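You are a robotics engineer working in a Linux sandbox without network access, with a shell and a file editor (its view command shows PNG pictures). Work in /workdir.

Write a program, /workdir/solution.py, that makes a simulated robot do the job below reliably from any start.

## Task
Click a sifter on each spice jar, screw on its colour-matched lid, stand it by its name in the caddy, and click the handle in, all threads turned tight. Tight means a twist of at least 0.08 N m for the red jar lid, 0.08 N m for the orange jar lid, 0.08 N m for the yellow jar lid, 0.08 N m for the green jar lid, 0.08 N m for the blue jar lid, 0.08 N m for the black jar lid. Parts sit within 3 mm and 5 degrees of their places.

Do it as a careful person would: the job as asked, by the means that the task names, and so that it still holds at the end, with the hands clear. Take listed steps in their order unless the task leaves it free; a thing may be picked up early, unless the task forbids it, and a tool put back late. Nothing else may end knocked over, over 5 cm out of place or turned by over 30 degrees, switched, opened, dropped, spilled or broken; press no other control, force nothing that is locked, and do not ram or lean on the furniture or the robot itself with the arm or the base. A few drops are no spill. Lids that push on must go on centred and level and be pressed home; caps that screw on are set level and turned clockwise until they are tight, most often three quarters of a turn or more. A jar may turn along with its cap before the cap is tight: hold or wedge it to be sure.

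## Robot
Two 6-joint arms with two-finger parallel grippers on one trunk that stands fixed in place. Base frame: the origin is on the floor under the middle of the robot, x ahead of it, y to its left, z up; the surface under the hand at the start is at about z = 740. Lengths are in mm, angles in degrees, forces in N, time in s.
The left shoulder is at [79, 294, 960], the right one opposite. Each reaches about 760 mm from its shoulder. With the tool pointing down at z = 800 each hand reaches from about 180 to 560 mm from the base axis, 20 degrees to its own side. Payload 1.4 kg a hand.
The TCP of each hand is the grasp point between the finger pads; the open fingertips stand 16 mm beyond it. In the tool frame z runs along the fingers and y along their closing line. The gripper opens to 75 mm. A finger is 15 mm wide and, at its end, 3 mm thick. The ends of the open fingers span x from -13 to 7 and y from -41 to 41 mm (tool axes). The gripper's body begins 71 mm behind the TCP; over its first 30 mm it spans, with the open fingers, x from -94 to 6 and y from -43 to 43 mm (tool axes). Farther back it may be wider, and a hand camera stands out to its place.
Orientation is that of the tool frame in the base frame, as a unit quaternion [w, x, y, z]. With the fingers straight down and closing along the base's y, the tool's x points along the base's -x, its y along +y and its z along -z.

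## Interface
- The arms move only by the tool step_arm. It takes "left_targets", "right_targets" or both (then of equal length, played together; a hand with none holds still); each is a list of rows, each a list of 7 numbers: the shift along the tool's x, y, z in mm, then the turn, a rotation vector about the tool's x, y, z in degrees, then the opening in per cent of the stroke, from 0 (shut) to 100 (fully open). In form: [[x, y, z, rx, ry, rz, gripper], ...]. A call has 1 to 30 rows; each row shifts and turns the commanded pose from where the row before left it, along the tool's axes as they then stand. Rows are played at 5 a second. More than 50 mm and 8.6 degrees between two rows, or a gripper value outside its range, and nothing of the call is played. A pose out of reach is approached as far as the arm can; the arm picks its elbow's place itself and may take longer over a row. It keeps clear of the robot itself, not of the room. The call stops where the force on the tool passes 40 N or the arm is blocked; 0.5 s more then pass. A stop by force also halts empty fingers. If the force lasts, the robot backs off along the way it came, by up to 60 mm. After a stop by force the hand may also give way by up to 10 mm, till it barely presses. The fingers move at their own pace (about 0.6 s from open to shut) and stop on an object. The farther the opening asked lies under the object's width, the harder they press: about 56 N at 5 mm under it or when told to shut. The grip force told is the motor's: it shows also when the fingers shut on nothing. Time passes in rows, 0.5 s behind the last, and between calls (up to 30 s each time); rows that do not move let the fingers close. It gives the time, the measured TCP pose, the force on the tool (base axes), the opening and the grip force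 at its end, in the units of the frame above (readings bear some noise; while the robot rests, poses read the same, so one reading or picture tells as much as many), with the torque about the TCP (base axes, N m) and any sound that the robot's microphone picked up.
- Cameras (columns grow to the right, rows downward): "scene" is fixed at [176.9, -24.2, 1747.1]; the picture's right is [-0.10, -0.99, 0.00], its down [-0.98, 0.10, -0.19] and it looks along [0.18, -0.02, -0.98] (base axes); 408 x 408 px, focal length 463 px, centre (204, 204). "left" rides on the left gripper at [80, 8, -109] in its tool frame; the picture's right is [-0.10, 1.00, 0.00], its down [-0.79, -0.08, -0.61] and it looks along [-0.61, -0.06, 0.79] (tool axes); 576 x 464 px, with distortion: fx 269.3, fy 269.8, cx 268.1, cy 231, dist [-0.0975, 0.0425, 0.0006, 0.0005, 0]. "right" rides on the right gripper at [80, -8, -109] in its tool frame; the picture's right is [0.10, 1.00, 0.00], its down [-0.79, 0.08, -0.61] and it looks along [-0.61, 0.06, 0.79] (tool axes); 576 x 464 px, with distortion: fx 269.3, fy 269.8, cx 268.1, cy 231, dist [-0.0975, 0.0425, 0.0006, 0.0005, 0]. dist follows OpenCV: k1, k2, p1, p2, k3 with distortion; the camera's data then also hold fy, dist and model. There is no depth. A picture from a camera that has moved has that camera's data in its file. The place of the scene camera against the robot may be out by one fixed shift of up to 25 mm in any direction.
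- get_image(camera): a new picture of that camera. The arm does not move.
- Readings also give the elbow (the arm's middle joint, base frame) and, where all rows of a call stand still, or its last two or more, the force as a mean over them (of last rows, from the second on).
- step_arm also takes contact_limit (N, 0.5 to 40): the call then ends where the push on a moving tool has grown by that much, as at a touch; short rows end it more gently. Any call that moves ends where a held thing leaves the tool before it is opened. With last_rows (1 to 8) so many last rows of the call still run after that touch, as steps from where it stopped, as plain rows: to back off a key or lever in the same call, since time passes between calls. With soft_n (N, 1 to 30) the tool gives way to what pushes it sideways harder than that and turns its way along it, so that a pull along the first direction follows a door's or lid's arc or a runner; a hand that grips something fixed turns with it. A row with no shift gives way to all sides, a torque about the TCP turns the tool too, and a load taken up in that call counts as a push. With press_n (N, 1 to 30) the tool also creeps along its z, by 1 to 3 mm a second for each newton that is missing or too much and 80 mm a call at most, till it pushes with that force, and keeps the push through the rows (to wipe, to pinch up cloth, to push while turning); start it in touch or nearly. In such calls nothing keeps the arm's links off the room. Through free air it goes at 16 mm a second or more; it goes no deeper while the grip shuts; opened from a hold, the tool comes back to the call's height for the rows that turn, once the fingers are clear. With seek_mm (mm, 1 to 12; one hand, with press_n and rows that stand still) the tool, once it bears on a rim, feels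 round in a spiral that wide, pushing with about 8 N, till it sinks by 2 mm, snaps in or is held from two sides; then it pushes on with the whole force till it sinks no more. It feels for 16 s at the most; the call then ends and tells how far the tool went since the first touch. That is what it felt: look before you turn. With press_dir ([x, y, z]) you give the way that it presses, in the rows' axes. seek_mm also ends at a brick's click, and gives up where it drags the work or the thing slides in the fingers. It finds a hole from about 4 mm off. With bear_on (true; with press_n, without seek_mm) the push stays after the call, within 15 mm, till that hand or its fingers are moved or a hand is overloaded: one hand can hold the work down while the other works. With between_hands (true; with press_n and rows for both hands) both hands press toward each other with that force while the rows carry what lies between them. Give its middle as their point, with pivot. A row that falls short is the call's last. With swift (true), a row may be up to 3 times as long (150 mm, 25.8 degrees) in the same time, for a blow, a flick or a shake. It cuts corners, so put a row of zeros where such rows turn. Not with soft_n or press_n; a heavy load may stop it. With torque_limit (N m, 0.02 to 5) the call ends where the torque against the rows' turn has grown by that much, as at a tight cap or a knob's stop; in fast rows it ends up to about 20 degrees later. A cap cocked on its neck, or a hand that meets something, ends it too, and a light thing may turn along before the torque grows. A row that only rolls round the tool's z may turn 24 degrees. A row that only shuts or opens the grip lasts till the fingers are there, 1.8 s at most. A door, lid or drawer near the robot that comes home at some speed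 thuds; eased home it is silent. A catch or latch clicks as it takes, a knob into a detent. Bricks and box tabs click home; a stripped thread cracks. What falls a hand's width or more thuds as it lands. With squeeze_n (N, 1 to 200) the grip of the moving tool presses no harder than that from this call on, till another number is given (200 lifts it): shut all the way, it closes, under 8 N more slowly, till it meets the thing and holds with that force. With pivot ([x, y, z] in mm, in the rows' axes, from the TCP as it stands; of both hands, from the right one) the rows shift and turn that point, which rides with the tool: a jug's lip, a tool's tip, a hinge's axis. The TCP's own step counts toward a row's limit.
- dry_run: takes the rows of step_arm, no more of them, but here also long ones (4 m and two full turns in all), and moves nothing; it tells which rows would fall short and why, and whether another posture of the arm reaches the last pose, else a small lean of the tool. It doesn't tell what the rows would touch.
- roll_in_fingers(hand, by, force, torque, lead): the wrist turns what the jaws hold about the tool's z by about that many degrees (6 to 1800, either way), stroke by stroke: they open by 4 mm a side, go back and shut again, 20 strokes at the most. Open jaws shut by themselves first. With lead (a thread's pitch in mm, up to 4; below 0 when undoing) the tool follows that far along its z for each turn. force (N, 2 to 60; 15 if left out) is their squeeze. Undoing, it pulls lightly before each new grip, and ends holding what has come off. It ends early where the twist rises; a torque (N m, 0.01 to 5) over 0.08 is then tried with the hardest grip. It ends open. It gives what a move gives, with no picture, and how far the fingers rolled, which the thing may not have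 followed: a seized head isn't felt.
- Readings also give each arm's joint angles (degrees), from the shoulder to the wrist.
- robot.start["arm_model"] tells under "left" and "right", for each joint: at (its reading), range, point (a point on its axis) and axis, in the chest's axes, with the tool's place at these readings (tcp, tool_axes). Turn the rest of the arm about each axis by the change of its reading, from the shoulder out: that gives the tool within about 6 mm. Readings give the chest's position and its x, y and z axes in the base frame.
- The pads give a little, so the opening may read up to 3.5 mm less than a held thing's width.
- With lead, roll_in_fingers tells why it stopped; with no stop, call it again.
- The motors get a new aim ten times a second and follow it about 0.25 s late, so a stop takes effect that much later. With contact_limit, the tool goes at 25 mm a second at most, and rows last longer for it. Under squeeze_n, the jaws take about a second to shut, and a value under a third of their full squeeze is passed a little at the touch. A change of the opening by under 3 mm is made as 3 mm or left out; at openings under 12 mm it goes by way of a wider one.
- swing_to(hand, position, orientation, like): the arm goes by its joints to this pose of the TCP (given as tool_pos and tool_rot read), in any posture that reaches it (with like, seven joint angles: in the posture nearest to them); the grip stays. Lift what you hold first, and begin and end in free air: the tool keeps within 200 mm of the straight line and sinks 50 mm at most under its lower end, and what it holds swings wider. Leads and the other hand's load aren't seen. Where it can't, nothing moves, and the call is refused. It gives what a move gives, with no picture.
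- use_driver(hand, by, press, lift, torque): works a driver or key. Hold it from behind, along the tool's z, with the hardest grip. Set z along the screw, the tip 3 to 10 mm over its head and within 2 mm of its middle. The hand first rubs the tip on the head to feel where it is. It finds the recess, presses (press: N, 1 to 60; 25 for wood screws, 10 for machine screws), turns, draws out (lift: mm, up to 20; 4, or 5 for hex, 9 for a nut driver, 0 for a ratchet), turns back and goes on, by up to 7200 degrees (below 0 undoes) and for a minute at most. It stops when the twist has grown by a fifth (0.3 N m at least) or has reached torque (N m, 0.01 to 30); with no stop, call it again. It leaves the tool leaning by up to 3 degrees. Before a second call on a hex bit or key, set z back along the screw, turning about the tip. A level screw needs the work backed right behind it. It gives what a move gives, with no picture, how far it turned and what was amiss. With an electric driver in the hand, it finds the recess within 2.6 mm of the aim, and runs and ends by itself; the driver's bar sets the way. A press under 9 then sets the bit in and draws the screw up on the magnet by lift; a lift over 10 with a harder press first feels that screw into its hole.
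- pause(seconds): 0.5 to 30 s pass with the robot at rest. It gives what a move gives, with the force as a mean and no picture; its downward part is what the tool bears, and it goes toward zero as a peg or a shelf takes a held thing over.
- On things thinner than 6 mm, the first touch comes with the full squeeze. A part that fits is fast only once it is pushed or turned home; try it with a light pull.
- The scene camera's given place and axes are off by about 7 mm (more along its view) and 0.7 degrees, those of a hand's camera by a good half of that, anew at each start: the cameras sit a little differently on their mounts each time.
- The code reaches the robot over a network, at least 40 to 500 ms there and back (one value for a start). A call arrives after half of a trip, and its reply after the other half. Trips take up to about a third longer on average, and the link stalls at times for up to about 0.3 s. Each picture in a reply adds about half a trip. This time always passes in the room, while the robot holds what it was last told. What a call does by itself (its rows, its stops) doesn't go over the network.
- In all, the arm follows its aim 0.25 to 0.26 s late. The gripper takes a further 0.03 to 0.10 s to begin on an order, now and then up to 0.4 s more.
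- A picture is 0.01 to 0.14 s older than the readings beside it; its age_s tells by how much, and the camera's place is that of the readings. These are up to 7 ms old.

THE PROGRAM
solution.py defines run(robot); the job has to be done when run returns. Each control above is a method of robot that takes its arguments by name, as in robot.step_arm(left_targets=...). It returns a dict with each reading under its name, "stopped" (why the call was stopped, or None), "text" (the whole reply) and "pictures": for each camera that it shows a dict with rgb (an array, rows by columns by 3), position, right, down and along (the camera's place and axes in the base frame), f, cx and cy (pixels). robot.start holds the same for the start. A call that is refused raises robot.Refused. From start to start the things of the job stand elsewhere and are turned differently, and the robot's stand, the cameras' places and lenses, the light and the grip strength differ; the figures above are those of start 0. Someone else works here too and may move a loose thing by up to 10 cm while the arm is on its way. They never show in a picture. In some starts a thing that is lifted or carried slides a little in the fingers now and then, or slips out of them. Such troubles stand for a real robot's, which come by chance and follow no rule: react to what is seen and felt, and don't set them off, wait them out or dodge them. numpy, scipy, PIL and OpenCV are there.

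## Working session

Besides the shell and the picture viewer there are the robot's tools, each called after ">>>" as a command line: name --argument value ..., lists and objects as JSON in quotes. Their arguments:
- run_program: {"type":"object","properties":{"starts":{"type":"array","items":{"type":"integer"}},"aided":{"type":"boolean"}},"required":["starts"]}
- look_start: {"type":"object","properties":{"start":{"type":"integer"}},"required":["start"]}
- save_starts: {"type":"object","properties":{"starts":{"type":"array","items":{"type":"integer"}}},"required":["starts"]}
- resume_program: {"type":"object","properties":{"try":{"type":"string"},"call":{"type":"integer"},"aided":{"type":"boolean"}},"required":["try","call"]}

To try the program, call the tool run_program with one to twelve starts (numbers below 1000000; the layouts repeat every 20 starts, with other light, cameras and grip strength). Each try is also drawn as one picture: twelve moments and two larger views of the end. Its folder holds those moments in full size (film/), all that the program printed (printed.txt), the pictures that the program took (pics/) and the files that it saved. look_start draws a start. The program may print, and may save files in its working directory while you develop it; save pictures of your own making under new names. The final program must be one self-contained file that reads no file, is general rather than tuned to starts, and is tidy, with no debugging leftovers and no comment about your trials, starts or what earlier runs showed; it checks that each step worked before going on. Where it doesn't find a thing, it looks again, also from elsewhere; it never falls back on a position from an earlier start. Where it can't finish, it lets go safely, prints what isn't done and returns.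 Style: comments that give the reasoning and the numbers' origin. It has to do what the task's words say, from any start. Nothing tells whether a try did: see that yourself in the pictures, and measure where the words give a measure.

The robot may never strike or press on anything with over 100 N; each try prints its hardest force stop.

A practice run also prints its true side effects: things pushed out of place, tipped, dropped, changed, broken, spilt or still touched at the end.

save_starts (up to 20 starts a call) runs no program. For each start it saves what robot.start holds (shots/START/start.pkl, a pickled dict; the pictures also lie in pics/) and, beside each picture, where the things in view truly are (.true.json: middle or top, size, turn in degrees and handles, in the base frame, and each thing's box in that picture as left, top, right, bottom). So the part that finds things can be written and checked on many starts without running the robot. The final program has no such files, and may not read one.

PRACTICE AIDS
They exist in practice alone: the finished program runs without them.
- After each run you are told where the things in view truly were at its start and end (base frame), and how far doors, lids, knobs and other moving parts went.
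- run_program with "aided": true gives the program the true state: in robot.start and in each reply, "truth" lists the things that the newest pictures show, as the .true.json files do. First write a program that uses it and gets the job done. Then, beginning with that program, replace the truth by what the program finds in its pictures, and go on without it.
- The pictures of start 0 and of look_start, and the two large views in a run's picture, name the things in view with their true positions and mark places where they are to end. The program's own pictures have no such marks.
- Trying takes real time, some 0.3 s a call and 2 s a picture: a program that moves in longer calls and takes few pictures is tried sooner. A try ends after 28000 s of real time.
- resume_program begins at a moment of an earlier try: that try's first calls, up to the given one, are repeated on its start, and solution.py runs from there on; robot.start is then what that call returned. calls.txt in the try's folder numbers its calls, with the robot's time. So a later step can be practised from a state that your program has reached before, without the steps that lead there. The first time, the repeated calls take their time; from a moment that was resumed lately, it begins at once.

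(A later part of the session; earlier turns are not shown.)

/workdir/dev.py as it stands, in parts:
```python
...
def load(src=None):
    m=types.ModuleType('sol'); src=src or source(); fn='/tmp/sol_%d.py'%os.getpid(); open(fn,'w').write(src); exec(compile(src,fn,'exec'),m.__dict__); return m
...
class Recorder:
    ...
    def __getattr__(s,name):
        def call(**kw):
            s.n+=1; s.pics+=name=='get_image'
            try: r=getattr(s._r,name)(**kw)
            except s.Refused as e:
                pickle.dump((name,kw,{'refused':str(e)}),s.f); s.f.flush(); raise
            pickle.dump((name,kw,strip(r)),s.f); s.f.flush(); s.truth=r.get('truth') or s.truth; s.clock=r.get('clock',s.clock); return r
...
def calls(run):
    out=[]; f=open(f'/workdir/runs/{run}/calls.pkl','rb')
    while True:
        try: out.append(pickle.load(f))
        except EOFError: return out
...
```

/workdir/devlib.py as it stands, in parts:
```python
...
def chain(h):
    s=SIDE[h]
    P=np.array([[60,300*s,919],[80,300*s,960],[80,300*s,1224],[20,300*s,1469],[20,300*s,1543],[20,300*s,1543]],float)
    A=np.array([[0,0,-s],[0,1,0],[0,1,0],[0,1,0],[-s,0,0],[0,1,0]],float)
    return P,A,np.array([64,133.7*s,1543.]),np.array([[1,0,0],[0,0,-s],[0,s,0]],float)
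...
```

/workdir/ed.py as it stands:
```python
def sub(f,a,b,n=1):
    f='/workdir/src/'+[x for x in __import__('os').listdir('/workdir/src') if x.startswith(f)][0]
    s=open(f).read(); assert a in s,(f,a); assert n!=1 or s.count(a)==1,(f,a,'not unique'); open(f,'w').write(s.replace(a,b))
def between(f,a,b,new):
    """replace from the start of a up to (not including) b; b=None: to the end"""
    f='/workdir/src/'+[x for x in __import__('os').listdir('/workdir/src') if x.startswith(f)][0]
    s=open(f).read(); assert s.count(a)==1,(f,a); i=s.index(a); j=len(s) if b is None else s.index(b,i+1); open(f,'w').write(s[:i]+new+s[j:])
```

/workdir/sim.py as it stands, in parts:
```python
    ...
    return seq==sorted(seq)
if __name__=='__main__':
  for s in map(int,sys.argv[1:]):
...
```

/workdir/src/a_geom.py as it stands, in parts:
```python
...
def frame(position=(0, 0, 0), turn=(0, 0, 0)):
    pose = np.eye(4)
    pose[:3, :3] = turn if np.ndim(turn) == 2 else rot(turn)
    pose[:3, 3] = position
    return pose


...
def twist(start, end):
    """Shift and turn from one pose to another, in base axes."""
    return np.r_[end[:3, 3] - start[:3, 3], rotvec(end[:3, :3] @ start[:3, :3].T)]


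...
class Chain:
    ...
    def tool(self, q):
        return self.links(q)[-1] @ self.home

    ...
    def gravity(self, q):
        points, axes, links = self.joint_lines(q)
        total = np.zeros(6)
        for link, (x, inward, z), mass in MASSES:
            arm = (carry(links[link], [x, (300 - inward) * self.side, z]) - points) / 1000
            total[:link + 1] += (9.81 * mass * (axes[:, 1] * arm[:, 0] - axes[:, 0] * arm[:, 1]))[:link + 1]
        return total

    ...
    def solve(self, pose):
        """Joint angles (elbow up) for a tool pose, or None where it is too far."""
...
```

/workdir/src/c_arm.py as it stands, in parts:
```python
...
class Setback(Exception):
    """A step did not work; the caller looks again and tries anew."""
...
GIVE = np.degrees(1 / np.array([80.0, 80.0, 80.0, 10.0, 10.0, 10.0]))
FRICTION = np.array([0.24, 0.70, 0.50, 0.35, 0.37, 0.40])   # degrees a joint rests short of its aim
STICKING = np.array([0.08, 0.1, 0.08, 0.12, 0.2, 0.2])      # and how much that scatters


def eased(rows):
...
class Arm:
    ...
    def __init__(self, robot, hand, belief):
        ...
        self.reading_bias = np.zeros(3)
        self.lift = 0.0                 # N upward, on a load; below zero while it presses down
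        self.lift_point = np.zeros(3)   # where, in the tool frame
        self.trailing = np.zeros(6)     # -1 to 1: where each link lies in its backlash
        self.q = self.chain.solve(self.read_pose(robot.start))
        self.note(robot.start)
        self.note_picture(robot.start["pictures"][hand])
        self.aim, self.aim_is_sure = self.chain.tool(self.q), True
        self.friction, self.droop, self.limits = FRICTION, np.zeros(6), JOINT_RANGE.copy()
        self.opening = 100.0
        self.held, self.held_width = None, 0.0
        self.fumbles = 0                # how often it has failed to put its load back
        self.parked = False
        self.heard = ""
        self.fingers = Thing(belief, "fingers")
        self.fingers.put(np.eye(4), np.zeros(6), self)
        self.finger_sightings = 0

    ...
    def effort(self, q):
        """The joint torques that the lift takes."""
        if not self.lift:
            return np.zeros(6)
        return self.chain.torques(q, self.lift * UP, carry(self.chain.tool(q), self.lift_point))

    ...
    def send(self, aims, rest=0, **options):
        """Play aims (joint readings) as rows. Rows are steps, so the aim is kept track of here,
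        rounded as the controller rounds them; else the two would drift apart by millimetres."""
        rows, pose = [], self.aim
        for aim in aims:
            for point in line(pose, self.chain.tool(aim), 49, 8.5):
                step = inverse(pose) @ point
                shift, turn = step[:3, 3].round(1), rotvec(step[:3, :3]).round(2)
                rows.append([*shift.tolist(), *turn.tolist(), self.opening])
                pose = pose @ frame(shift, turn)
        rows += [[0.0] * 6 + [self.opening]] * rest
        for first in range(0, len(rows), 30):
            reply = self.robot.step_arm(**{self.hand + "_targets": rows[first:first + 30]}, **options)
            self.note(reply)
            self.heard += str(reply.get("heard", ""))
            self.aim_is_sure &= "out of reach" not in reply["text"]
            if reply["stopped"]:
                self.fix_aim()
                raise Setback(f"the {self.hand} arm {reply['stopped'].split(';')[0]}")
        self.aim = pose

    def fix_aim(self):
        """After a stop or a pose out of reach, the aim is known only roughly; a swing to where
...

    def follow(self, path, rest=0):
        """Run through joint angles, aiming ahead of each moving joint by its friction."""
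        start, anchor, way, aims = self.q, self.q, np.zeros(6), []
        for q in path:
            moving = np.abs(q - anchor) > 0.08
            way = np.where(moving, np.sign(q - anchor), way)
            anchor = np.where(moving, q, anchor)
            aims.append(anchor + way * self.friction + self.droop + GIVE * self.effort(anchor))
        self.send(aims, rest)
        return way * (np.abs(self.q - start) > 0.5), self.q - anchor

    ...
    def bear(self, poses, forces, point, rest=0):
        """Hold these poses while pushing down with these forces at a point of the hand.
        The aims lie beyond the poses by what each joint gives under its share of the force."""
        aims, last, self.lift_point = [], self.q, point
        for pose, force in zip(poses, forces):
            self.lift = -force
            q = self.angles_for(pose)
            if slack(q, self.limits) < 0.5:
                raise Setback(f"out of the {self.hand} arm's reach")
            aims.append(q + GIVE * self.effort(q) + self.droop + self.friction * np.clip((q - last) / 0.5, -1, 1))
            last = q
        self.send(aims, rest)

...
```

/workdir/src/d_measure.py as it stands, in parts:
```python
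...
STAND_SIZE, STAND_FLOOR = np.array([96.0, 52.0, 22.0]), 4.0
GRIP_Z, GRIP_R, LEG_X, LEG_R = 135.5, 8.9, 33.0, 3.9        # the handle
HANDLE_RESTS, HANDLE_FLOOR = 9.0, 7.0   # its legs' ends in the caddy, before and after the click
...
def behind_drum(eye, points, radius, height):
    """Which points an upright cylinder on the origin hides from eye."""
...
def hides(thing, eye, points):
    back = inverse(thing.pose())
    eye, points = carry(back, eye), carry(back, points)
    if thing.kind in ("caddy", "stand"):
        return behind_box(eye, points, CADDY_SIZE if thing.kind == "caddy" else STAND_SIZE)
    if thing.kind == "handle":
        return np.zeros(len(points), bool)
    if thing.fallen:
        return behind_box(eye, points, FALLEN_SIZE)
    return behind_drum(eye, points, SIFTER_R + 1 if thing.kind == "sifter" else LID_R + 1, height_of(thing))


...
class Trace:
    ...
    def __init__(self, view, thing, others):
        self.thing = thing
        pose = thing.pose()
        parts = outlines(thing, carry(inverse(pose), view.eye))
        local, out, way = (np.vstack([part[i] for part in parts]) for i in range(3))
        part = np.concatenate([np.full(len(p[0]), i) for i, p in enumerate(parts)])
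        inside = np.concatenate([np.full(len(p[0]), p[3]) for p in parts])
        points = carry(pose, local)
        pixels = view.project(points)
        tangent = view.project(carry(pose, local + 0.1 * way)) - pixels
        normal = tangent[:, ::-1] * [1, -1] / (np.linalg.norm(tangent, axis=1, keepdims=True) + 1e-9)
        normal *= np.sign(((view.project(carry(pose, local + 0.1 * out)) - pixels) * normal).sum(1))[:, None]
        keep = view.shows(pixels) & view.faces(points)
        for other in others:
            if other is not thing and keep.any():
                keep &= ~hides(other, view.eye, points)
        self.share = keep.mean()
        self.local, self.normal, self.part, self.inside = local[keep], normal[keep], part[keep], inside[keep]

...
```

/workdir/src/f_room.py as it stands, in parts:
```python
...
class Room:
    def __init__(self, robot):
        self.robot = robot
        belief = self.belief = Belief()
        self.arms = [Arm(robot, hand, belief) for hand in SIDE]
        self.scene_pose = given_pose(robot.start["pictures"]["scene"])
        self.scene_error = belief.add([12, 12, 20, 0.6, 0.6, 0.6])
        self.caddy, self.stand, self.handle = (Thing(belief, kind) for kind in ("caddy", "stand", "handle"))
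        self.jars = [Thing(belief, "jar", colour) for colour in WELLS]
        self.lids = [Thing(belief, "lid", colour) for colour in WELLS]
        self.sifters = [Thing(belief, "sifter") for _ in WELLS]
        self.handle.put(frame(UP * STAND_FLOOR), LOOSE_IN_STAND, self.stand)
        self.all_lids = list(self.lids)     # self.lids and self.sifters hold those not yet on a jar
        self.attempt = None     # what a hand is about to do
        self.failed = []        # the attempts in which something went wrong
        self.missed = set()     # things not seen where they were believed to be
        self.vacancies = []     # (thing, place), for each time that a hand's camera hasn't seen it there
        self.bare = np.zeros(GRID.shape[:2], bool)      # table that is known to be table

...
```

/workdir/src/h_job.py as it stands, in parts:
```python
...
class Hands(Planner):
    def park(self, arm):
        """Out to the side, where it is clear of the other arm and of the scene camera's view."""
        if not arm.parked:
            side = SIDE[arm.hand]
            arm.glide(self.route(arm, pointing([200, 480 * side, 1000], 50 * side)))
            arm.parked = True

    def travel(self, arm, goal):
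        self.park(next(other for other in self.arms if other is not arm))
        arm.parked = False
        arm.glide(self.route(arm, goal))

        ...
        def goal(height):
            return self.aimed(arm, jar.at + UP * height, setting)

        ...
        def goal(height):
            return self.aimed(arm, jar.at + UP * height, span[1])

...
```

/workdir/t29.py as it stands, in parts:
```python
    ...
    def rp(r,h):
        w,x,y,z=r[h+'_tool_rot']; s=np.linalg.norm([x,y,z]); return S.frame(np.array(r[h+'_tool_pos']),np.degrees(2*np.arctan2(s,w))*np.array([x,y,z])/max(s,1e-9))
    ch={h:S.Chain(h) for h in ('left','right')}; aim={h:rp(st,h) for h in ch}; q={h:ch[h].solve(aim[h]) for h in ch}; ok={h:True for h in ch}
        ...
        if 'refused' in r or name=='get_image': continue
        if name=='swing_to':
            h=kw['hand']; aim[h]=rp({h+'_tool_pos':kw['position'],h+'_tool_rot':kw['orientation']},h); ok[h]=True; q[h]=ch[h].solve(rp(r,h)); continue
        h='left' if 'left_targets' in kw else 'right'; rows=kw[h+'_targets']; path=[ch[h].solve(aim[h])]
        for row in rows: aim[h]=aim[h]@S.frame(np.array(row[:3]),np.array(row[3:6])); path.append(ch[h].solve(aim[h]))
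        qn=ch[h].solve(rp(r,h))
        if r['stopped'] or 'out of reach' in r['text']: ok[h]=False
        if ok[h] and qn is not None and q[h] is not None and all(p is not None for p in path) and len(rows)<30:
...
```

```bash
cd /workdir && python - <<'E'
import numpy as np
np.set_printoptions(precision=2,suppress=True,linewidth=200)
d=np.load('v/fr.npy')
m=(d[:,0]==5)&(d[:,2]>250)&(d[:,2]<315)
for r in d[m]: print(int(r[2]),'e',r[3:9],'mv',r[9:15],'g',r[22:25])
E
```

```text
251 e [-0.06  0.4   0.08 -0.34 -1.35 -0.08] mv [-0.02  0.26 -0.06  0.05 -0.47 -0.23] g [12.61  4.89 -0.12]
252 e [-0.19 -1.37  0.02  0.13 -0.22 -0.27] mv [-0.1  -3.49 -2.5   6.29  0.12 -0.1 ] g [12.54  5.05 -0.12]
255 e [-0.35 -0.59  0.62 -0.3   0.2  -0.39] mv [-1.61 -1.76  0.81  0.07  0.12 -1.25] g [5.26 5.4  0.08]
256 e [ 0.56  0.    1.82 -1.5  -0.07 -0.17] mv [ 80.57  54.73 -34.2  -80.07  22.76 -58.2 ] g [13.36  6.41  1.27]
258 e [-0.07  0.09  1.41 -0.35 -0.26 -0.36] mv [ -1.95  12.02 -18.02   5.55  -1.2   -0.96] g [14.37  6.54  1.28]
259 e [ 0.35 -0.45  2.61 -0.83  0.11  0.44] mv [ 0.3   0.24 -1.05  0.98  0.02  0.22] g [14.39  6.55  1.28]
260 e [ 0.4  -0.52  3.13 -1.28  0.03  0.15] mv [ 0.13  0.32 -1.15  0.58  0.1   0.41] g [14.42  6.57  1.28]
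261 e [ 0.43 -0.45  2.3  -1.12  0.23  0.15] mv [-0.03 -0.07  0.83 -0.16 -0.2   0.01] g [14.4   6.55  1.28]
262 e [ 0.4  -0.55  2.46 -1.21  0.09  0.11] mv [ 0.03  0.1  -0.17  0.09  0.14  0.03] g [14.41  6.55  1.28]
263 e [ 0.16 -2.47  2.52 -1.89  0.42 -0.12] mv [-0.22 -0.25 -7.61  8.01 -0.12 -0.11] g [14.46  6.61  1.28]
264 e [ 0.59 -1.28  0.67  0.58  1.14  0.62] mv [ 25.07 -55.11  69.07  10.03  29.72  36.11] g [7.71 5.93 0.77]
266 e [-0.16  0.06  0.13 -0.58 -0.18 -0.3 ] mv [-18.89  19.61 -22.92 -18.96 -24.17 -32.1 ] g [10.93  6.46  1.24]
268 e [-0.09 -0.06  1.86 -1.65 -0.07 -0.57] mv [ -4.8   32.05 -32.63  -9.71  -1.13 -11.6 ] g [14.23  6.6   1.36]
270 e [ 0.46 -0.13  1.91 -1.84  0.75  0.15] mv [ 0.58  1.7   0.59 -2.05  0.52  0.19] g [14.28  6.55  1.35]
272 e [ 0.19 -0.64  1.91 -1.43  0.11 -0.23] mv [-0.21  0.08 -0.4   0.76 -1.16 -0.01] g [14.3   6.55  1.35]
273 e [ 0.08 -0.68  2.22 -1.82  0.2   0.37] mv [-0.08  0.09 -0.83  1.13  0.11  0.15] g [14.31  6.56  1.35]
274 e [ 0.04 -0.6   2.27 -1.94  0.36  0.01] mv [-0.05  0.03 -0.4  -0.03 -0.05  1.07] g [14.33  6.58  1.35]
275 e [-0.02 -0.53  1.89 -1.56  0.29 -0.22] mv [ 0.01 -0.05  0.27 -0.21  0.01  0.  ] g [14.32  6.57  1.35]
276 e [ 0.57 -1.28  1.74 -1.77  1.14 -0.73] mv [ 0.31 -0.13  1.63 -1.82  0.65 -1.12] g [14.28  6.54  1.35]
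278 e [ 0.15 -0.88  1.78 -1.82  0.41  0.22] mv [-0.13  0.21 -0.27  0.96 -0.01  0.62] g [14.29  6.53  1.35]
279 e [ 0.1  -0.65  1.72 -1.72 -0.17 -0.22] mv [-0.1   0.03 -1.34  0.95 -0.28 -0.01] g [14.32  6.56  1.35]
280 e [ 0.05 -0.56  2.32 -2.07  0.35 -0.09] mv [-0.06 -0.03 -0.28 -0.04 -0.03 -0.13] g [14.33  6.57  1.35]
281 e [ 0.03 -0.61  2.19 -1.55  0.39  0.25] mv [-0.04  0.    0.09 -0.36 -0.07  0.44] g [14.33  6.58  1.36]
282 e [ 0.36 -1.68  2.6  -2.2   0.49 -0.51] mv [ 0.32  0.03  1.22 -1.24  0.84 -1.16] g [14.3   6.55  1.35]
284 e [ 0.49 -0.66  1.86 -1.48  0.46 -0.24] mv [ 0.01 -0.02  0.04  0.33 -0.19  0.04] g [14.3   6.54  1.35]
285 e [ 0.15 -0.6   1.91 -1.9   0.26  0.12] mv [-0.15  0.   -0.53  1.12  0.05  0.87] g [14.3   6.55  1.34]
286 e [ 0.09 -0.7   2.36 -2.23  0.28  0.08] mv [-0.09  0.07 -0.46 -0.18  0.04  0.24] g [14.32  6.56  1.35]
287 e [ 0.06 -0.63  1.99 -1.52 -0.04 -0.06] mv [-0.06  0.03 -0.27  0.74 -0.69 -0.16] g [14.32  6.56  1.35]
288 e [ 0.01 -0.68  3.01 -2.35  0.05 -0.14] mv [-0.01  0.08  2.32 -3.88 -0.48 -0.07] g [14.29  6.53  1.36]
289 e [ 0.48 -1.77  1.8  -0.83  1.03 -0.51] mv [ 0.34 -0.03 -0.55  1.72  0.65 -0.9 ] g [14.29  6.53  1.35]
291 e [ 0.19 -1.96  1.37 -0.12  0.42  0.49] mv [-0.2  -0.06 -0.66  1.61 -0.07  0.58] g [14.29  6.53  1.34]
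292 e [ 0.58 -0.7   2.05 -1.66  1.05 -0.28] mv [ 0.53  0.06 -1.55  0.83  1.78  0.05] g [14.33  6.57  1.34]
293 e [ 0.16 -0.51  1.98 -1.31  0.44  0.43] mv [-0.16 -0.1   0.08  0.52 -0.08  0.64] g [14.32  6.56  1.34]
294 e [ 0.05 -0.77  2.3  -1.83  0.2   0.12] mv [-0.06  0.13 -0.12 -0.09  0.14  0.32] g [14.33  6.56  1.34]
295 e [ 0.55 -1.47  0.79 -0.96  1.1   0.5 ] mv [ 12.34 -41.74  53.37  -7.07  10.54   5.55] g [9.62 6.14 1.24]
297 e [-0.1  -0.16  2.45 -2.53 -0.03 -0.87] mv [-12.61  39.77 -53.27   9.13 -10.65  -6.29] g [14.23  6.59  1.34]
299 e [ 0.38 -0.26  2.48 -2.29  0.32 -0.3 ] mv [ 0.31  1.38  1.05 -2.31  0.05  0.01] g [14.28  6.55  1.33]
301 e [ 0.48 -0.74  2.35 -1.82  0.46 -0.27] mv [ 0.16  0.05 -0.05  0.64 -0.09  0.01] g [14.27  6.54  1.33]
302 e [ 0.17 -0.71  2.   -1.97  0.3  -0.08] mv [-0.16  0.05 -0.37  1.15  0.06  0.83] g [14.27  6.54  1.32]
303 e [ 0.13 -0.8   2.34 -2.39  0.33 -0.03] mv [-0.11  0.15 -0.63  0.19  0.04  0.48] g [14.3   6.55  1.32]
304 e [ 0.04 -0.57  1.94 -1.94  0.36 -0.26] mv [-0.02 -0.06 -0.09  0.02 -0.    0.04] g [14.3   6.56  1.32]
305 e [ 0.22 -1.48  2.17 -2.02  0.39 -0.83] mv [ 0.25 -0.16  1.53 -2.32 -0.03 -1.29] g [14.27  6.54  1.33]
307 e [ 0.15 -0.78  1.75 -1.68  0.34 -0.64] mv [-0.12  0.14  0.49 -1.01  0.08 -0.68] g [14.27  6.53  1.34]
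308 e [ 0.13 -0.65  1.82 -1.83  0.38 -0.39] mv [-0.12 -0.04 -0.24  0.86 -0.02  0.16] g [14.27  6.53  1.33]
309 e [ 0.06 -0.66  1.72 -1.47  0.33 -0.04] mv [-0.04 -0.02  0.07 -0.87  0.04 -0.19] g [14.27  6.54  1.34]
310 e [ 0.05 -0.7   1.91 -1.6   0.41  0.46] mv [-0.03  0.02 -0.13  0.64 -0.04  0.14] g [14.27  6.53  1.33]
311 e [ 0.02  0.08  1.53 -1.46  0.31  0.52] mv [ 0.    1.29 -0.91 -1.1   0.05  0.18] g [14.35  6.53  1.34]
312 e [ 0.29 -2.33  2.48 -0.17  0.36  0.23] mv [ 0.28 -0.6   0.49  0.75  0.01  0.14] g [14.31  6.53  1.33]
314 e [ 0.64 -2.26  2.56 -1.07  0.48 -0.24] mv [ 0.17 -0.19  0.29 -0.02 -0.08 -0.06] g [14.29  6.52  1.33]
```

```bash
cd /workdir && cat > t31.py <<'E'
from dev import *
S=load()
def rp(r,h):
    w,x,y,z=r[h+'_tool_rot']; s=np.linalg.norm([x,y,z]); return S.frame(np.array(r[h+'_tool_pos']),np.degrees(2*np.arctan2(s,w))*np.array([x,y,z])/max(s,1e-9))
def offsets(run):
    c=calls(run); st=c[0][2]; out=[]
    ch={h:S.Chain(h) for h in ('left','right')}; aim={h:rp(st,h) for h in ch}; q={h:ch[h].solve(aim[h]) for h in ch}
    for n,(name,kw,r) in enumerate(c[1:],1):
        if 'refused' in r or name=='get_image': continue
        if name=='swing_to':
            h=kw['hand']; aim[h]=rp({h+'_tool_pos':kw['position'],h+'_tool_rot':kw['orientation']},h); q[h]=ch[h].solve(rp(r,h)); out.append((h,n,'swing',None)); continue
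        h='left' if 'left_targets' in kw else 'right'; rows=kw[h+'_targets']; path=[ch[h].solve(aim[h])]
        for row in rows: aim[h]=aim[h]@S.frame(np.array(row[:3]),np.array(row[3:6])); path.append(ch[h].solve(aim[h]))
        qn=ch[h].solve(rp(r,h))
        if r['stopped'] or 'out of reach' in r['text']: out.append((h,n,'stop '+r['text'][:80].replace('\n',' '),None))
        elif qn is not None and all(p is not None for p in path) and len(rows)<30 and len(rows)>4:
            path=np.array(path); last=path[-1]-path[-3]; mv=qn-q[h]
            if (np.abs(mv[1:3])>2).all() and (mv[1:3]*last[1:3]>0).all() and np.abs(path[-1]-qn).max()<4:
                g=np.abs(ch[h].gravity(qn)); fr=np.r_[0.29,0.22+0.06*g[1:3],0.38,0.38,0.4]
                exp=qn+np.sign(last)*fr*(np.abs(mv)>.5)+[0,-.1,-.08,0,0,0]
                out.append((h,n,'ok',S.twist(ch[h].tool(exp),aim[h])))
        q[h]=qn
    return out
if __name__=='__main__':
  for run in sys.argv[1:]:
    o=offsets(run)
    for h in ('left','right'):
        print(run,h); buf=[]
        def flush():
            if buf: print('   ',buf[0][0],'-',buf[-1][0],len(buf),np.median([b[1] for b in buf],0))
            buf.clear()
        for hh,n,k,t in o:
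            if hh!=h: continue
            if t is None: flush(); print('   ',n,k)
            else:
                buf.append((n,t))
                if len(buf)==25: flush()
        flush()
E
python t31.py 024_start5 021_start73 021_start75 024_start17
```

```text
024_start5 left
    1 - 128 13 [-0.07  0.23 -0.45  0.11  0.03  0.02]
    131 stop clock: 265.0 left_tool_pos: [461.5, 192.6, 878.6] left_tool_rot: [0.035, -0.023,
    132 swing
    135 - 252 7 [ 0.27  0.17  0.36 -0.17 -0.01  0.02]
024_start5 right
    2 - 200 25 [-0.94 -0.27  0.14 -0.11  0.06  0.07]
    203 - 385 15 [-3.93 -0.43  1.09 -0.07  0.24 -0.1 ]
    418 stop clock: 820.2 left_tool_pos: [196.6, 490.9, 1001.4] left_tool_rot: [0.023, -0.409
    419 swing
    420 - 522 10 [ 0.55 -0.68  0.89  0.11 -0.34 -0.14]
021_start73 left
    1 - 359 25 [-1.49 -1.84  1.72 -0.22 -0.16 -0.05]
    361 - 687 18 [-0.78 -2.07  1.96 -0.13 -0.16 -0.09]
021_start73 right
    2 - 54 14 [ 1.48  0.3   0.64 -0.12 -0.23  0.11]
    58 stop clock: 127.5 left_tool_pos: [207.6, 486.2, 998.9] left_tool_rot: [0.022, -0.422,
    59 swing
    62 - 201 25 [-0.06  0.48  0.4   0.02 -0.08  0.01]
    248 - 508 25 [0.1  0.58 0.24 0.   0.01 0.14]
    525 - 593 9 [ 1.26 -0.35  0.57  0.01 -0.09  0.08]
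    598 stop clock: 1178.9 left_tool_pos: [197.7, 493.5, 1004.5] left_tool_rot: [0.03, -0.429
    599 swing
    601 - 735 25 [ 0.5  -0.27  0.31  0.04 -0.1   0.06]
    748 - 770 5 [ 0.49  0.27  1.05  0.03 -0.12  0.04]
021_start75 left
    4 - 366 20 [-2.33 -2.74  3.05 -0.38  0.01 -0.07]
    368 stop clock: 723.1 left_tool_pos: [260.3, 69.8, 799.1] left_tool_rot: [-0.027, 0.507, 
    369 swing
    371 - 509 16 [ 0.13  0.21 -0.09  0.09 -0.15 -0.04]
    514 stop clock: 1046.1 left_tool_pos: [315.3, -215.8, 936.6] left_tool_rot: [0.328, 0.501
    515 swing
    559 - 826 25 [ 1.27  2.4   2.45 -0.09  0.25  0.51]
    828 - 920 25 [ 1.37  2.69  2.42 -0.12  0.19  0.64]
    922 - 943 8 [ 0.81  2.33  0.75 -0.1   0.18  0.5 ]
021_start75 right
    2 - 27 5 [ 0.34  0.14 -0.31  0.15 -0.01 -0.13]
    30 stop clock: 68.7 left_tool_pos: [194.3, 470.4, 999.6] left_tool_rot: [-0.02, -0.413, 
    31 swing
    34 - 199 25 [-0.15 -0.15  0.12  0.01 -0.11  0.01]
    209 - 434 25 [-0.52  0.83  0.29  0.04 -0.05  0.08]
    441 - 580 24 [-0.9   0.3   1.93  0.37  0.11  0.03]
    585 stop clock: 1210.2 left_tool_pos: [197.4, 478.9, 1000.6] left_tool_rot: [-0.018, -0.4
    586 swing
    590 - 718 25 [ 0.45  0.3   0.64  0.13 -0.24  0.02]
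    721 - 967 25 [ 0.27  0.32  1.2   0.14 -0.15  0.04]
    978 - 980 2 [-0.84 -0.33 -0.48 -0.14  0.4   0.05]
024_start17 left
    4 - 278 7 [ 0.29  0.02  1.1  -0.07  0.01  0.04]
024_start17 right
    2 - 189 21 [-0.1   0.03 -0.42 -0.05  0.07  0.14]
```

```bash
cd /workdir && python - <<'E'
from t31 import *
c=calls('024_start5')
for h,n,k,t in offsets('024_start5'):
    if h=='right' and n<300 and t is not None: print(n,t,np.round(c[n][2]['right_tool_pos']))
c=calls('021_start75')
for n in (514,515): print(n,c[n][1] if n==515 else '',c[n][2]['stopped'],[l for l in c[n][2]['text'].split('\n') if l.startswith('left_tool') or ':' not in l[:22]])
E
```

```text
2 [ 1.74 -1.15 -0.09 -0.   -0.11 -0.21] [ 199. -480. 1000.]
15 [-0.94 -0.27 -1.38 -0.09  0.19  0.29] [ 312. -100.  954.]
19 [-0.23  0.93 -1.36 -0.06 -0.24 -0.13] [ 334. -282.  940.]
21 [ 0.24 -0.31 -0.83  0.03  0.11 -0.07] [322. -28. 935.]
27 [-1.98 -0.56 -0.06 -0.45 -0.06  0.62] [327. -87. 789.]
42 [0.57 0.51 1.15 0.03 0.06 0.06] [ 378. -227.  861.]
64 [ 0.25 -1.46  0.48 -0.32 -0.46 -0.15] [ 299. -104.  801.]
66 [ 0.39 -0.76  0.2  -0.18 -0.06  0.31] [ 299. -106.  760.]
85 [-0.51  2.37 -0.89 -0.05  0.06  0.32] [ 379. -226.  826.]
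96 [-1.4   2.53 -0.4  -0.16  0.04  0.55] [ 380. -226.  823.]
105 [ 0.2  -0.23  0.03 -0.03 -0.07 -0.22] [ 380. -226.  862.]
117 [ 7.65  5.9  12.38  1.86 -1.57 -0.37] [453. 193. 794.]
122 [ 1.01 -1.75  0.97 -0.17  0.02 -0.07] [ 202. -480. 1001.]
153 [-4.73  0.03  0.77 -0.16  0.3   0.4 ] [ 258. -380.  879.]
163 [ 0.84 -1.24  5.59  0.09 -1.33  0.59] [ 486. -417.  785.]
166 [-3.32  0.26  1.   -0.02  0.41  0.11] [ 492. -416.  820.]
167 [-3.08 -0.73  2.72 -0.21  0.54 -0.15] [ 204. -480.  998.]
169 [-4.4   0.03  0.07 -0.16  0.5   0.22] [ 496. -419.  877.]
173 [-4.57  0.54 -9.86 -0.09  0.72  0.07] [ 495. -412.  783.]
179 [ 0.91 -1.18  3.25 -0.61 -0.3  -0.64] [ 499. -388.  789.]
182 [-4.32  0.03  0.14 -0.11  0.07 -0.18] [ 501. -390.  831.]
185 [-4.81 -1.66  0.69 -0.51  0.42  0.18] [ 463. -421.  924.]
187 [-3.18 -0.92 -0.12 -0.41  0.45  0.11] [ 518. -366.  877.]
191 [-4.5  -1.99 -0.25 -0.03  0.35  0.25] [ 510. -384.  772.]
200 [-4.62  0.28  1.73 -0.37  0.21  0.05] [ 433. -434.  820.]
203 [-3.93  0.5   1.09  0.04  0.05  0.09] [ 401. -482.  867.]
215 [-4.63  3.79  6.14  0.95  1.02 -0.04] [ 292. -377.  812.]
221 [-4.55 -0.91  0.12  0.    0.77  0.24] [ 288. -164.  879.]
223 [-5.04 -2.37 -2.48 -0.69  0.27 -0.17] [ 287. -137.  826.]
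225 [-6.23 -0.18 -0.2  -0.41  0.52 -0.2 ] [ 286. -137.  769.]
231 [-6.16 -1.47  0.99 -0.39  0.57 -0.05] [ 338. -158.  789.]
234 [-3.4  -2.89  0.67 -0.23  0.24 -0.02] [ 339. -159.  824.]
256 [-6.02 -0.69 -4.41 -0.16  0.33 -0.1 ] [673. -66. 914.]
258 [-4.2   0.46 -2.8  -0.24  0.4   0.1 ] [712. -68. 893.]
264 [-1.84 -0.95  3.36 -0.07 -0.62 -0.25] [402. -81. 994.]
266 [-2.76 -0.87  1.78  0.05 -0.14 -0.09] [ 588.  -74. 1001.]
295 [-1.61 -0.17  5.21  0.45 -0.87 -0.42] [524. -58. 994.]
514  stopped in row 7 (left hand): the held thing left the tool; the commanded pose is now the measured one ['left_tool_pos: [315.3, -215.8, 936.6]', 'left_tool_rot: [0.328, 0.501, 0.772, -0.214]', "left joints allow a turn about the tool's z of: [110.0, -120.0]", 'stopped in row 7 (left hand): the held thing left the tool; the commanded pose is now the measured one']
515 {'hand': 'left', 'position': [315.3, -215.8, 936.6], 'orientation': [0.328, 0.501, 0.772, -0.214], 'like': [63.2, 38.1, 0.0, 73.1, 22.7, 87.9, -1.9]} None ['left_tool_pos: [314.6, -216.5, 935.9]', 'left_tool_rot: [0.328, 0.502, 0.771, -0.214]']
```

```bash
cd /workdir && sed -i "s/^def offsets(run):/def offsets(run,both=False):/; s/            h=kw\['hand'\]; aim\[h\]=/            o='left' if kw['hand']=='right' else 'right'\n            if both: aim[o]=rp(c[n-1][2] if o+'_tool_pos' in c[n-1][2] else r,o)\n            h=kw['hand']; aim[h]=/" t31.py && cat > t32.py <<'E'
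from t31 import *
for run in sorted(os.listdir('runs')):
    if run[:3] not in ('021','024'): continue
    res=[]
    for both in (False,True):
        o=offsets(run,both); segs={}; ev=0
        for h,n,k,t in o:
            if k=='swing': ev=n
            if t is not None: segs.setdefault((ev,h),[]).append(t)
        res.append({k:np.linalg.norm(np.median(v,0)[:3]) for k,v in segs.items() if len(v)>=6})
    print(run,' '.join('%d%s %.1f>%.1f'%(k[0],k[1][0],res[0][k],res[1].get(k,-1)) for k in res[0]))
E
OMP_NUM_THREADS=1 python t32.py; python - <<'E'
from dev import *
c=calls('021_start75')
for n in (30,585): print(c[n][2]['stopped'],[l for l in c[n][2]['text'].split('\n') if 'reach' in l])
c=calls('021_start73')
for n in (58,598): print(c[n][2]['stopped'],[l for l in c[n][2]['text'].split('\n') if 'reach' in l],c[n][2]['right_joint angles'])
E
```

```text
021_start72 0l 0.8>0.8 0r 0.3>0.3
021_start73 0r 1.6>1.6 59r 0.6>0.6 59l 3.1>0.4 599r 0.6>0.6 599l 3.1>0.8
021_start74 0r 1.3>1.3 61r 0.3>0.3 61l 3.7>0.5 662l 1.4>1.4 662r 2.4>1.6
021_start75 31r 0.2>0.2 31l 5.2>1.0 369l 0.3>0.3 369r 2.5>0.7 515r 2.1>0.7 586r 0.8>0.8 586l 3.7>2.3
021_start76 0l 0.9>0.9 0r 0.7>0.7
021_start77 0l 0.2>0.2 0r 0.4>0.4
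021_start78 0l 0.6>0.6 0r 0.8>0.8
021_start79 0l 0.8>0.8 0r 0.3>0.3
021_start80 0l 1.1>1.1 0r 0.4>0.4
021_start81 0l 0.5>0.5 0r 0.6>0.6 609r 6.8>2.2 609l 0.8>0.8
021_start82 0l 0.7>0.7 0r 0.4>0.4
021_start83 0l 0.7>0.7 0r 1.0>1.0
024_start0 0l 0.7>0.7 0r 0.4>0.4
024_start1 0l 0.6>0.6 0r 0.4>0.4
024_start16 0l 0.2>0.2 0r 0.7>0.7
024_start17 0r 0.4>0.4 0l 1.1>1.1
024_start2 0r 0.3>0.3
024_start3 0l 1.4>1.4 0r 0.7>0.7
024_start4 0r 0.8>0.8 120r 0.6>0.6 120l 2.9>1.1
024_start5 0l 0.5>0.5 0r 0.4>0.4 132l 0.5>0.5 132r 4.3>0.9 419r 1.3>1.3
stopped in row 7 (right hand): the held thing left the tool; the commanded pose is now the measured one []
stopped in row 7 (right hand): the held thing left the tool; the commanded pose is now the measured one []
stopped in row 7 (right hand): the held thing left the tool; the commanded pose is now the measured one [] [-2.6, 63.6, 0.0, 38.3, 41.5, 50.4, -36.9]
stopped in row 6 (right hand): the held thing left the tool; the commanded pose is now the measured one [] [-0.1, 12.6, 0.0, 114.2, 9.2, 84.9, -2.7]
```

```bash
cd /workdir
cat > solution.py <<'E'
import numpy as np
def run(robot):
    def go(dx,n):
        r=robot.step_arm(left_targets=[[dx,0,0,0,0,0,100]]*n+[[0,0,0,0,0,0,100]]*3); print(dx*n,r['left_tool_pos'],r['stopped'],'out of reach' in r['text']); return r
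    r=go(-20,8); r=go(20,8)
    r=go(-20,8)
    robot.swing_to(hand='right',position=r['right_tool_pos'],orientation=r['right_tool_rot'],like=r['right_joint angles'])
    go(20,8)
E
```

```text
(no output)
```

>>> run_program --starts '[0]' --aided true

```text
start 0: the program ran to its end; ended at 12 s after 5 calls; force stops 0; side effects: none; picture: runs/025_start0/film.png
truly, at the start (base frame, mm): spice caddy middle [507.0, -5.0, 755.0], turned 75.0 degrees; paprika jar middle [531.0, -250.0, 780.0], turned -115.0 degrees; cayenne jar middle [397.0, -361.0, 780.0], turned -12.0 degrees; curry jar middle [343.0, -175.0, 780.0], turned 26.0 degrees; thyme jar middle [531.0, -175.0, 780.0], turned -115.0 degrees; garlic jar middle [438.0, -244.0, 780.0], turned -80.0 degrees; pepper jar middle [593.0, -334.0, 780.0], turned -76.0 degrees; sifter middle [343.0, -101.0, 745.0], turned -4.0 degrees; red jar lid middle [382.0, 246.0, 751.0], turned 167.0 degrees; sifter middle [283.0, -103.0, 745.0], turned -78.0 degrees; orange jar lid middle [492.0, 251.0, 751.0], turned 24.0 degrees; sifter middle [214.0, -76.0, 745.0], turned -71.0 degrees; yellow jar lid middle [312.0, 104.0, 751.0], turned 27.0 degrees; sifter middle [344.0, -38.0, 745.0], turned -86.0 degrees; green jar lid middle [390.0, 163.0, 751.0], turned 0.0 degrees; sifter middle [251.0, 3.0, 745.0], turned -86.0 degrees
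truly, at the end (base frame, mm): spice caddy middle [507.0, -5.0, 755.0], turned 75.0 degrees; paprika jar middle [531.0, -250.0, 780.0], turned -115.0 degrees; cayenne jar middle [397.0, -361.0, 780.0], turned -12.0 degrees; curry jar middle [343.0, -175.0, 780.0], turned 26.0 degrees; thyme jar middle [531.0, -175.0, 780.0], turned -115.0 degrees; garlic jar middle [438.0, -244.0, 780.0], turned -80.0 degrees; pepper jar middle [593.0, -334.0, 780.0], turned -76.0 degrees; sifter middle [343.0, -101.0, 745.0], turned -4.0 degrees; red jar lid middle [382.0, 246.0, 751.0], turned 167.0 degrees; sifter middle [283.0, -103.0, 745.0], turned -78.0 degrees; orange jar lid middle [492.0, 251.0, 751.0], turned 24.0 degrees; sifter middle [214.0, -76.0, 745.0], turned -71.0 degrees; yellow jar lid middle [312.0, 104.0, 751.0], turned 27.0 degrees; sifter middle [344.0, -38.0, 745.0], turned -86.0 degrees; green jar lid middle [390.0, 163.0, 751.0], turned 0.0 degrees; sifter middle [251.0, 3.0, 745.0], turned -86.0 degrees
-160 [457.5, 182.0, 966.7] None True
160 [291.4, 187.4, 962.8] None False
-160 [453.5, 183.0, 966.5] None False
160 [292.1, 186.7, 960.6] None False
```

```bash
cd /workdir && cat > solution.py <<'E'
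import numpy as np
def run(robot):
    def go(dx,n):
        return robot.step_arm(left_targets=[[dx,0,0,0,0,0,100]]*n+[[0,0,0,0,0,0,100]]*2)
    for mode in ['none']*3+['swing']*3+['none']+['reach']*3+['none']:
        go(20,3); r=go(-20,3); print(mode,r['left_tool_pos'])
        if mode=='swing': robot.swing_to(hand='right',position=r['right_tool_pos'],orientation=r['right_tool_rot'],like=r['right_joint angles'])
        if mode=='reach':
            q=robot.step_arm(right_targets=[[-40,0,0,0,0,0,100]]*8); print('  ','out of reach' in q['text'],q['stopped']); robot.step_arm(right_targets=[[40,0,0,0,0,0,100]]*4)
E
```

```text
(no output)
```

>>> run_program --starts '[0]' --aided true

```text
start 0: the program ran to its end; ended at 50 s after 31 calls; force stops 0; side effects: none; picture: runs/026_start0/film.png
truly, at the start (base frame, mm): spice caddy middle [507.0, -5.0, 755.0], turned 75.0 degrees; paprika jar middle [531.0, -250.0, 780.0], turned -115.0 degrees; cayenne jar middle [397.0, -361.0, 780.0], turned -12.0 degrees; curry jar middle [343.0, -175.0, 780.0], turned 26.0 degrees; thyme jar middle [531.0, -175.0, 780.0], turned -115.0 degrees; garlic jar middle [438.0, -244.0, 780.0], turned -80.0 degrees; pepper jar middle [593.0, -334.0, 780.0], turned -76.0 degrees; sifter middle [343.0, -101.0, 745.0], turned -4.0 degrees; red jar lid middle [382.0, 246.0, 751.0], turned 167.0 degrees; sifter middle [283.0, -103.0, 745.0], turned -78.0 degrees; orange jar lid middle [492.0, 251.0, 751.0], turned 24.0 degrees; sifter middle [214.0, -76.0, 745.0], turned -71.0 degrees; yellow jar lid middle [312.0, 104.0, 751.0], turned 27.0 degrees; sifter middle [344.0, -38.0, 745.0], turned -86.0 degrees; green jar lid middle [390.0, 163.0, 751.0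], turned 0.0 degrees; sifter middle [251.0, 3.0, 745.0], turned -86.0 degrees
truly, at the end (base frame, mm): spice caddy middle [507.0, -5.0, 755.0], turned 75.0 degrees; paprika jar middle [531.0, -250.0, 780.0], turned -115.0 degrees; cayenne jar middle [397.0, -361.0, 780.0], turned -12.0 degrees; curry jar middle [343.0, -175.0, 780.0], turned 26.0 degrees; thyme jar middle [531.0, -175.0, 780.0], turned -115.0 degrees; garlic jar middle [438.0, -244.0, 780.0], turned -80.0 degrees; pepper jar middle [593.0, -334.0, 780.0], turned -76.0 degrees; sifter middle [343.0, -101.0, 745.0], turned -4.0 degrees; red jar lid middle [382.0, 246.0, 751.0], turned 167.0 degrees; sifter middle [283.0, -103.0, 745.0], turned -78.0 degrees; orange jar lid middle [492.0, 251.0, 751.0], turned 24.0 degrees; sifter middle [214.0, -76.0, 745.0], turned -71.0 degrees; yellow jar lid middle [312.0, 104.0, 751.0], turned 27.0 degrees; sifter middle [344.0, -38.0, 745.0], turned -86.0 degrees; green jar lid middle [390.0, 163.0, 751.0], turned 0.0 degrees; sifter middle [251.0, 3.0, 745.0], turned -86.0 degrees
none [348.0, 183.9, 965.1]
none [347.8, 183.7, 964.4]
none [347.7, 183.3, 965.2]
swing [348.5, 183.4, 965.3]
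swing [347.9, 183.9, 965.5]
swing [348.7, 183.9, 966.1]
none [348.4, 183.5, 965.8]
reach [347.8, 182.8, 964.3]
   True None
reach [347.7, 184.6, 965.6]
   True None
reach [347.5, 184.0, 965.7]
   True None
none [347.4, 183.9, 965.1]
```

```bash
cd /workdir && cp -r src src_bak_1140 && python - <<'E'
from ed import *
# A: the other arm's aim
sub('c_',"""        self.parked = False
        self.heard = \"\"""","""        self.parked = False
        self.other = None               # the other arm
        self.heard = \"\"""")
sub('c_',"""                self.fix_aim()
                raise Setback(f"the {self.hand} arm {reply""","""                self.fix_aim()
                self.other.aim_is_sure = False      # a stop takes back the aims of both arms
                raise Setback(f"the {self.hand} arm {reply""")
sub('f_',"""        self.scene_pose =""","""        self.arms[0].other, self.arms[1].other = self.arms[::-1]
        self.scene_pose =""")
sub('h_',"self.park(next(other for other in self.arms if other is not arm))","self.park(arm.other)")
# B: friction grows with the load
sub('c_',"""FRICTION = np.array([0.24, 0.70, 0.50, 0.35, 0.37, 0.40])   # degrees a joint rests short of its aim
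""","""FRICTION = np.array([0.27, 0.22, 0.18, 0.35, 0.37, 0.40])   # degrees a joint rests short of its aim,
LOAD_FRICTION = np.array([0, 0.06, 0.06, 0, 0, 0])          # and more for each N m of weight on it,
""")
sub('c_',"""    def follow(self, path, rest=0):
        \"\"\"Run through joint angles, aiming ahead of each moving joint by its friction.\"\"\"
""","""    def aim_for(self, q, way):
        \"\"\"Beyond the joint angles by what each joint gives under the lift, and ahead by its friction.\"\"\"
        friction = self.friction + LOAD_FRICTION * np.abs(self.chain.gravity(q))
        return q + GIVE * self.effort(q) + self.droop + way * friction

    def follow(self, path, rest=0):
        \"\"\"Run through joint angles; returns which way each joint went last, and how far it is past its goal.\"\"\"
""")
sub('c_',"aims.append(anchor + way * self.friction + self.droop + GIVE * self.effort(anchor))","aims.append(self.aim_for(anchor, way))")
sub('c_',"aims.append(q + GIVE * self.effort(q) + self.droop + self.friction * np.clip((q - last) / 0.5, -1, 1))","aims.append(self.aim_for(q, np.clip((q - last) / 0.5, -1, 1)))")
sub('c_',"""        \"\"\"Hold these poses while pushing down with these forces at a point of the hand.
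        The aims lie beyond the poses by what each joint gives under its share of the force.\"\"\"
""","""        \"\"\"Hold these poses while pushing down with these forces at a point of the hand.\"\"\"
""")
sub('c_',"self.friction, self.droop, self.limits = FRICTION, np.zeros(6), JOINT_RANGE.copy()","self.friction, self.droop, self.limits = FRICTION, DROOP, JOINT_RANGE.copy()")
sub('c_',"""STICKING =""","""STICKING =""")
sub('c_',"""# and how much that scatters
""","""# and how much that scatters
DROOP = np.array([0, -0.1, -0.08, 0, 0, 0])                 # degrees to aim high, whichever way it goes
""")
# C: the handle hides things, and its own far leg
sub('d_',"""    if thing.kind == "handle":
        return np.zeros(len(points), bool)
""","""    if thing.kind == "handle":      # slimmer by 0.3 mm, so that it doesn't hide its own outline
        end = np.array([-GRIP_LENGTH / 2, 0, GRIP_Z])
        hidden = behind_drum((eye - end)[::-1], (points - end)[:, ::-1], GRIP_R - 0.3, GRIP_LENGTH)
        for foot in np.array([[-LEG_X, 0, 0], [LEG_X, 0, 0]]) + UP * 4:
            hidden |= behind_drum(eye - foot, points - foot, LEG_R - 0.3, GRIP_Z - 4)
        return hidden
""")
sub('d_',"GRIP_Z, GRIP_R, LEG_X, LEG_R = 135.5, 8.9, 33.0, 3.9        # the handle","GRIP_Z, GRIP_R, GRIP_LENGTH, LEG_X, LEG_R = 135.5, 8.9, 42.0, 33.0, 3.9     # the handle")
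sub('d_',"if other is not thing and keep.any():","if (other is not thing or thing.kind == \"handle\") and keep.any():")
E
grep -n "friction" src/*.py | head -20; cat t26.py | head -40; cat t25.py
```

```text
src/c_arm.py:54:        self.friction, self.droop, self.limits = FRICTION, DROOP, JOINT_RANGE.copy()
src/c_arm.py:190:        """Beyond the joint angles by what each joint gives under the lift, and ahead by its friction."""
src/c_arm.py:191:        friction = self.friction + LOAD_FRICTION * np.abs(self.chain.gravity(q))
src/c_arm.py:192:        return q + GIVE * self.effort(q) + self.droop + way * friction
src/c_arm.py:216:        self.friction = self.friction - 0.06 * way * past
src/h_job.py:220:        over what it is while the lid runs free. The hand bears down on the lid, which holds the jar by its friction
import sys,trial,dev,numpy as np,glob,re
for run in sys.argv[1:]:
    L=open(f'runs/{run}/log.txt').read()
    m=re.search(r'\[(\d+)\|\d+\] fit_handle',L)
    if not m: continue
    n=int(m.group(1))
    S=trial.build(open(f'runs/{run}/src.py').read()); S.print=lambda *a:None
    R=dev.Replay(run); R.n=n; R.kk=sum(c[0]=='get_image' for c in R.c[:n+1])-1
    j=trial.restore(S,R,run,n); print(run)
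    st=S.Arm.steer; cnt=[0]
    def steer(a,goal,point,mm=2.0,rest=0):
        f0=a.force.copy(); q0=a.q.copy(); w=a.angles_along([goal])[0]
        st(a,goal,point,mm,rest)
        if mm==1.5:
            c=np.linalg.inv(j.caddy.pose()); tip=S.carry(a.pose(),point)
            print('  ',R.n,'tip in caddy',S.carry(c,tip).round(1),'rot',(c[:3,:3]@S.twist(goal,a.pose())[3:]).round(1),'df',(c[:3,:3]@(a.force-f0)).round(1),'want',(w-q0).round(1),'q err',(a.q-w).round(1)); cnt[0]+=1
            if cnt[0]>3: raise dev.End
    S.Arm.steer=steer
    try: j.work()
    except dev.End: pass
import glob,re,sys,numpy as np
for f in sorted(glob.glob(f'runs/{sys.argv[1]}_*/log.txt')):
    L=open(f).read().split('\n'); on=False; s=''
    for l in L:
        if '] fit_handle' in l: on=True; s+='\n   '+l.split()[2]+' '
        if not on: continue
        m=re.search(r'clasped.*local \[(.*)\]',l)
        if m: x,y,z=map(float,m.group(1).split()); s+='lean %.0f pitch %.0f: '%(np.degrees(np.arcsin(y/135.5)),np.degrees(np.arctan2(x+1,z-8)))
        m=re.search(r'held (\S+) d\[(.*?)\]',l)
        if m: v=list(map(float,m.group(2).split())); s+='(%s %.0f) '%(m.group(1)[1:],np.linalg.norm(v[:3]))
        m=re.search(r'settled \[(.*?)\] rot \[(.*?)\]',l)
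        if m and 'lean' in s.split('\n')[-1]: v=list(map(float,m.group(1).split())); s+='m%.1f/%s '%(np.hypot(*v[:2]),m.group(2).split()[2])
        m=re.search(r"sank.*z=(\S+)",l)
        if m: s+="v"+m.group(1)+" "
        m=re.search(r'bear F=(\d+).*z=(\S+)',l)
        if m: s+='B%s@%s%s '%(m.group(1),m.group(2),'!' if 'snap' in l else '')
        if 'put_back' in l: s+='BACK '
        if 'Setback' in l: s+='SB '
    print(f[5:16],'\n'.join(x[:700] for x in s.split('\n')[:5]))
```

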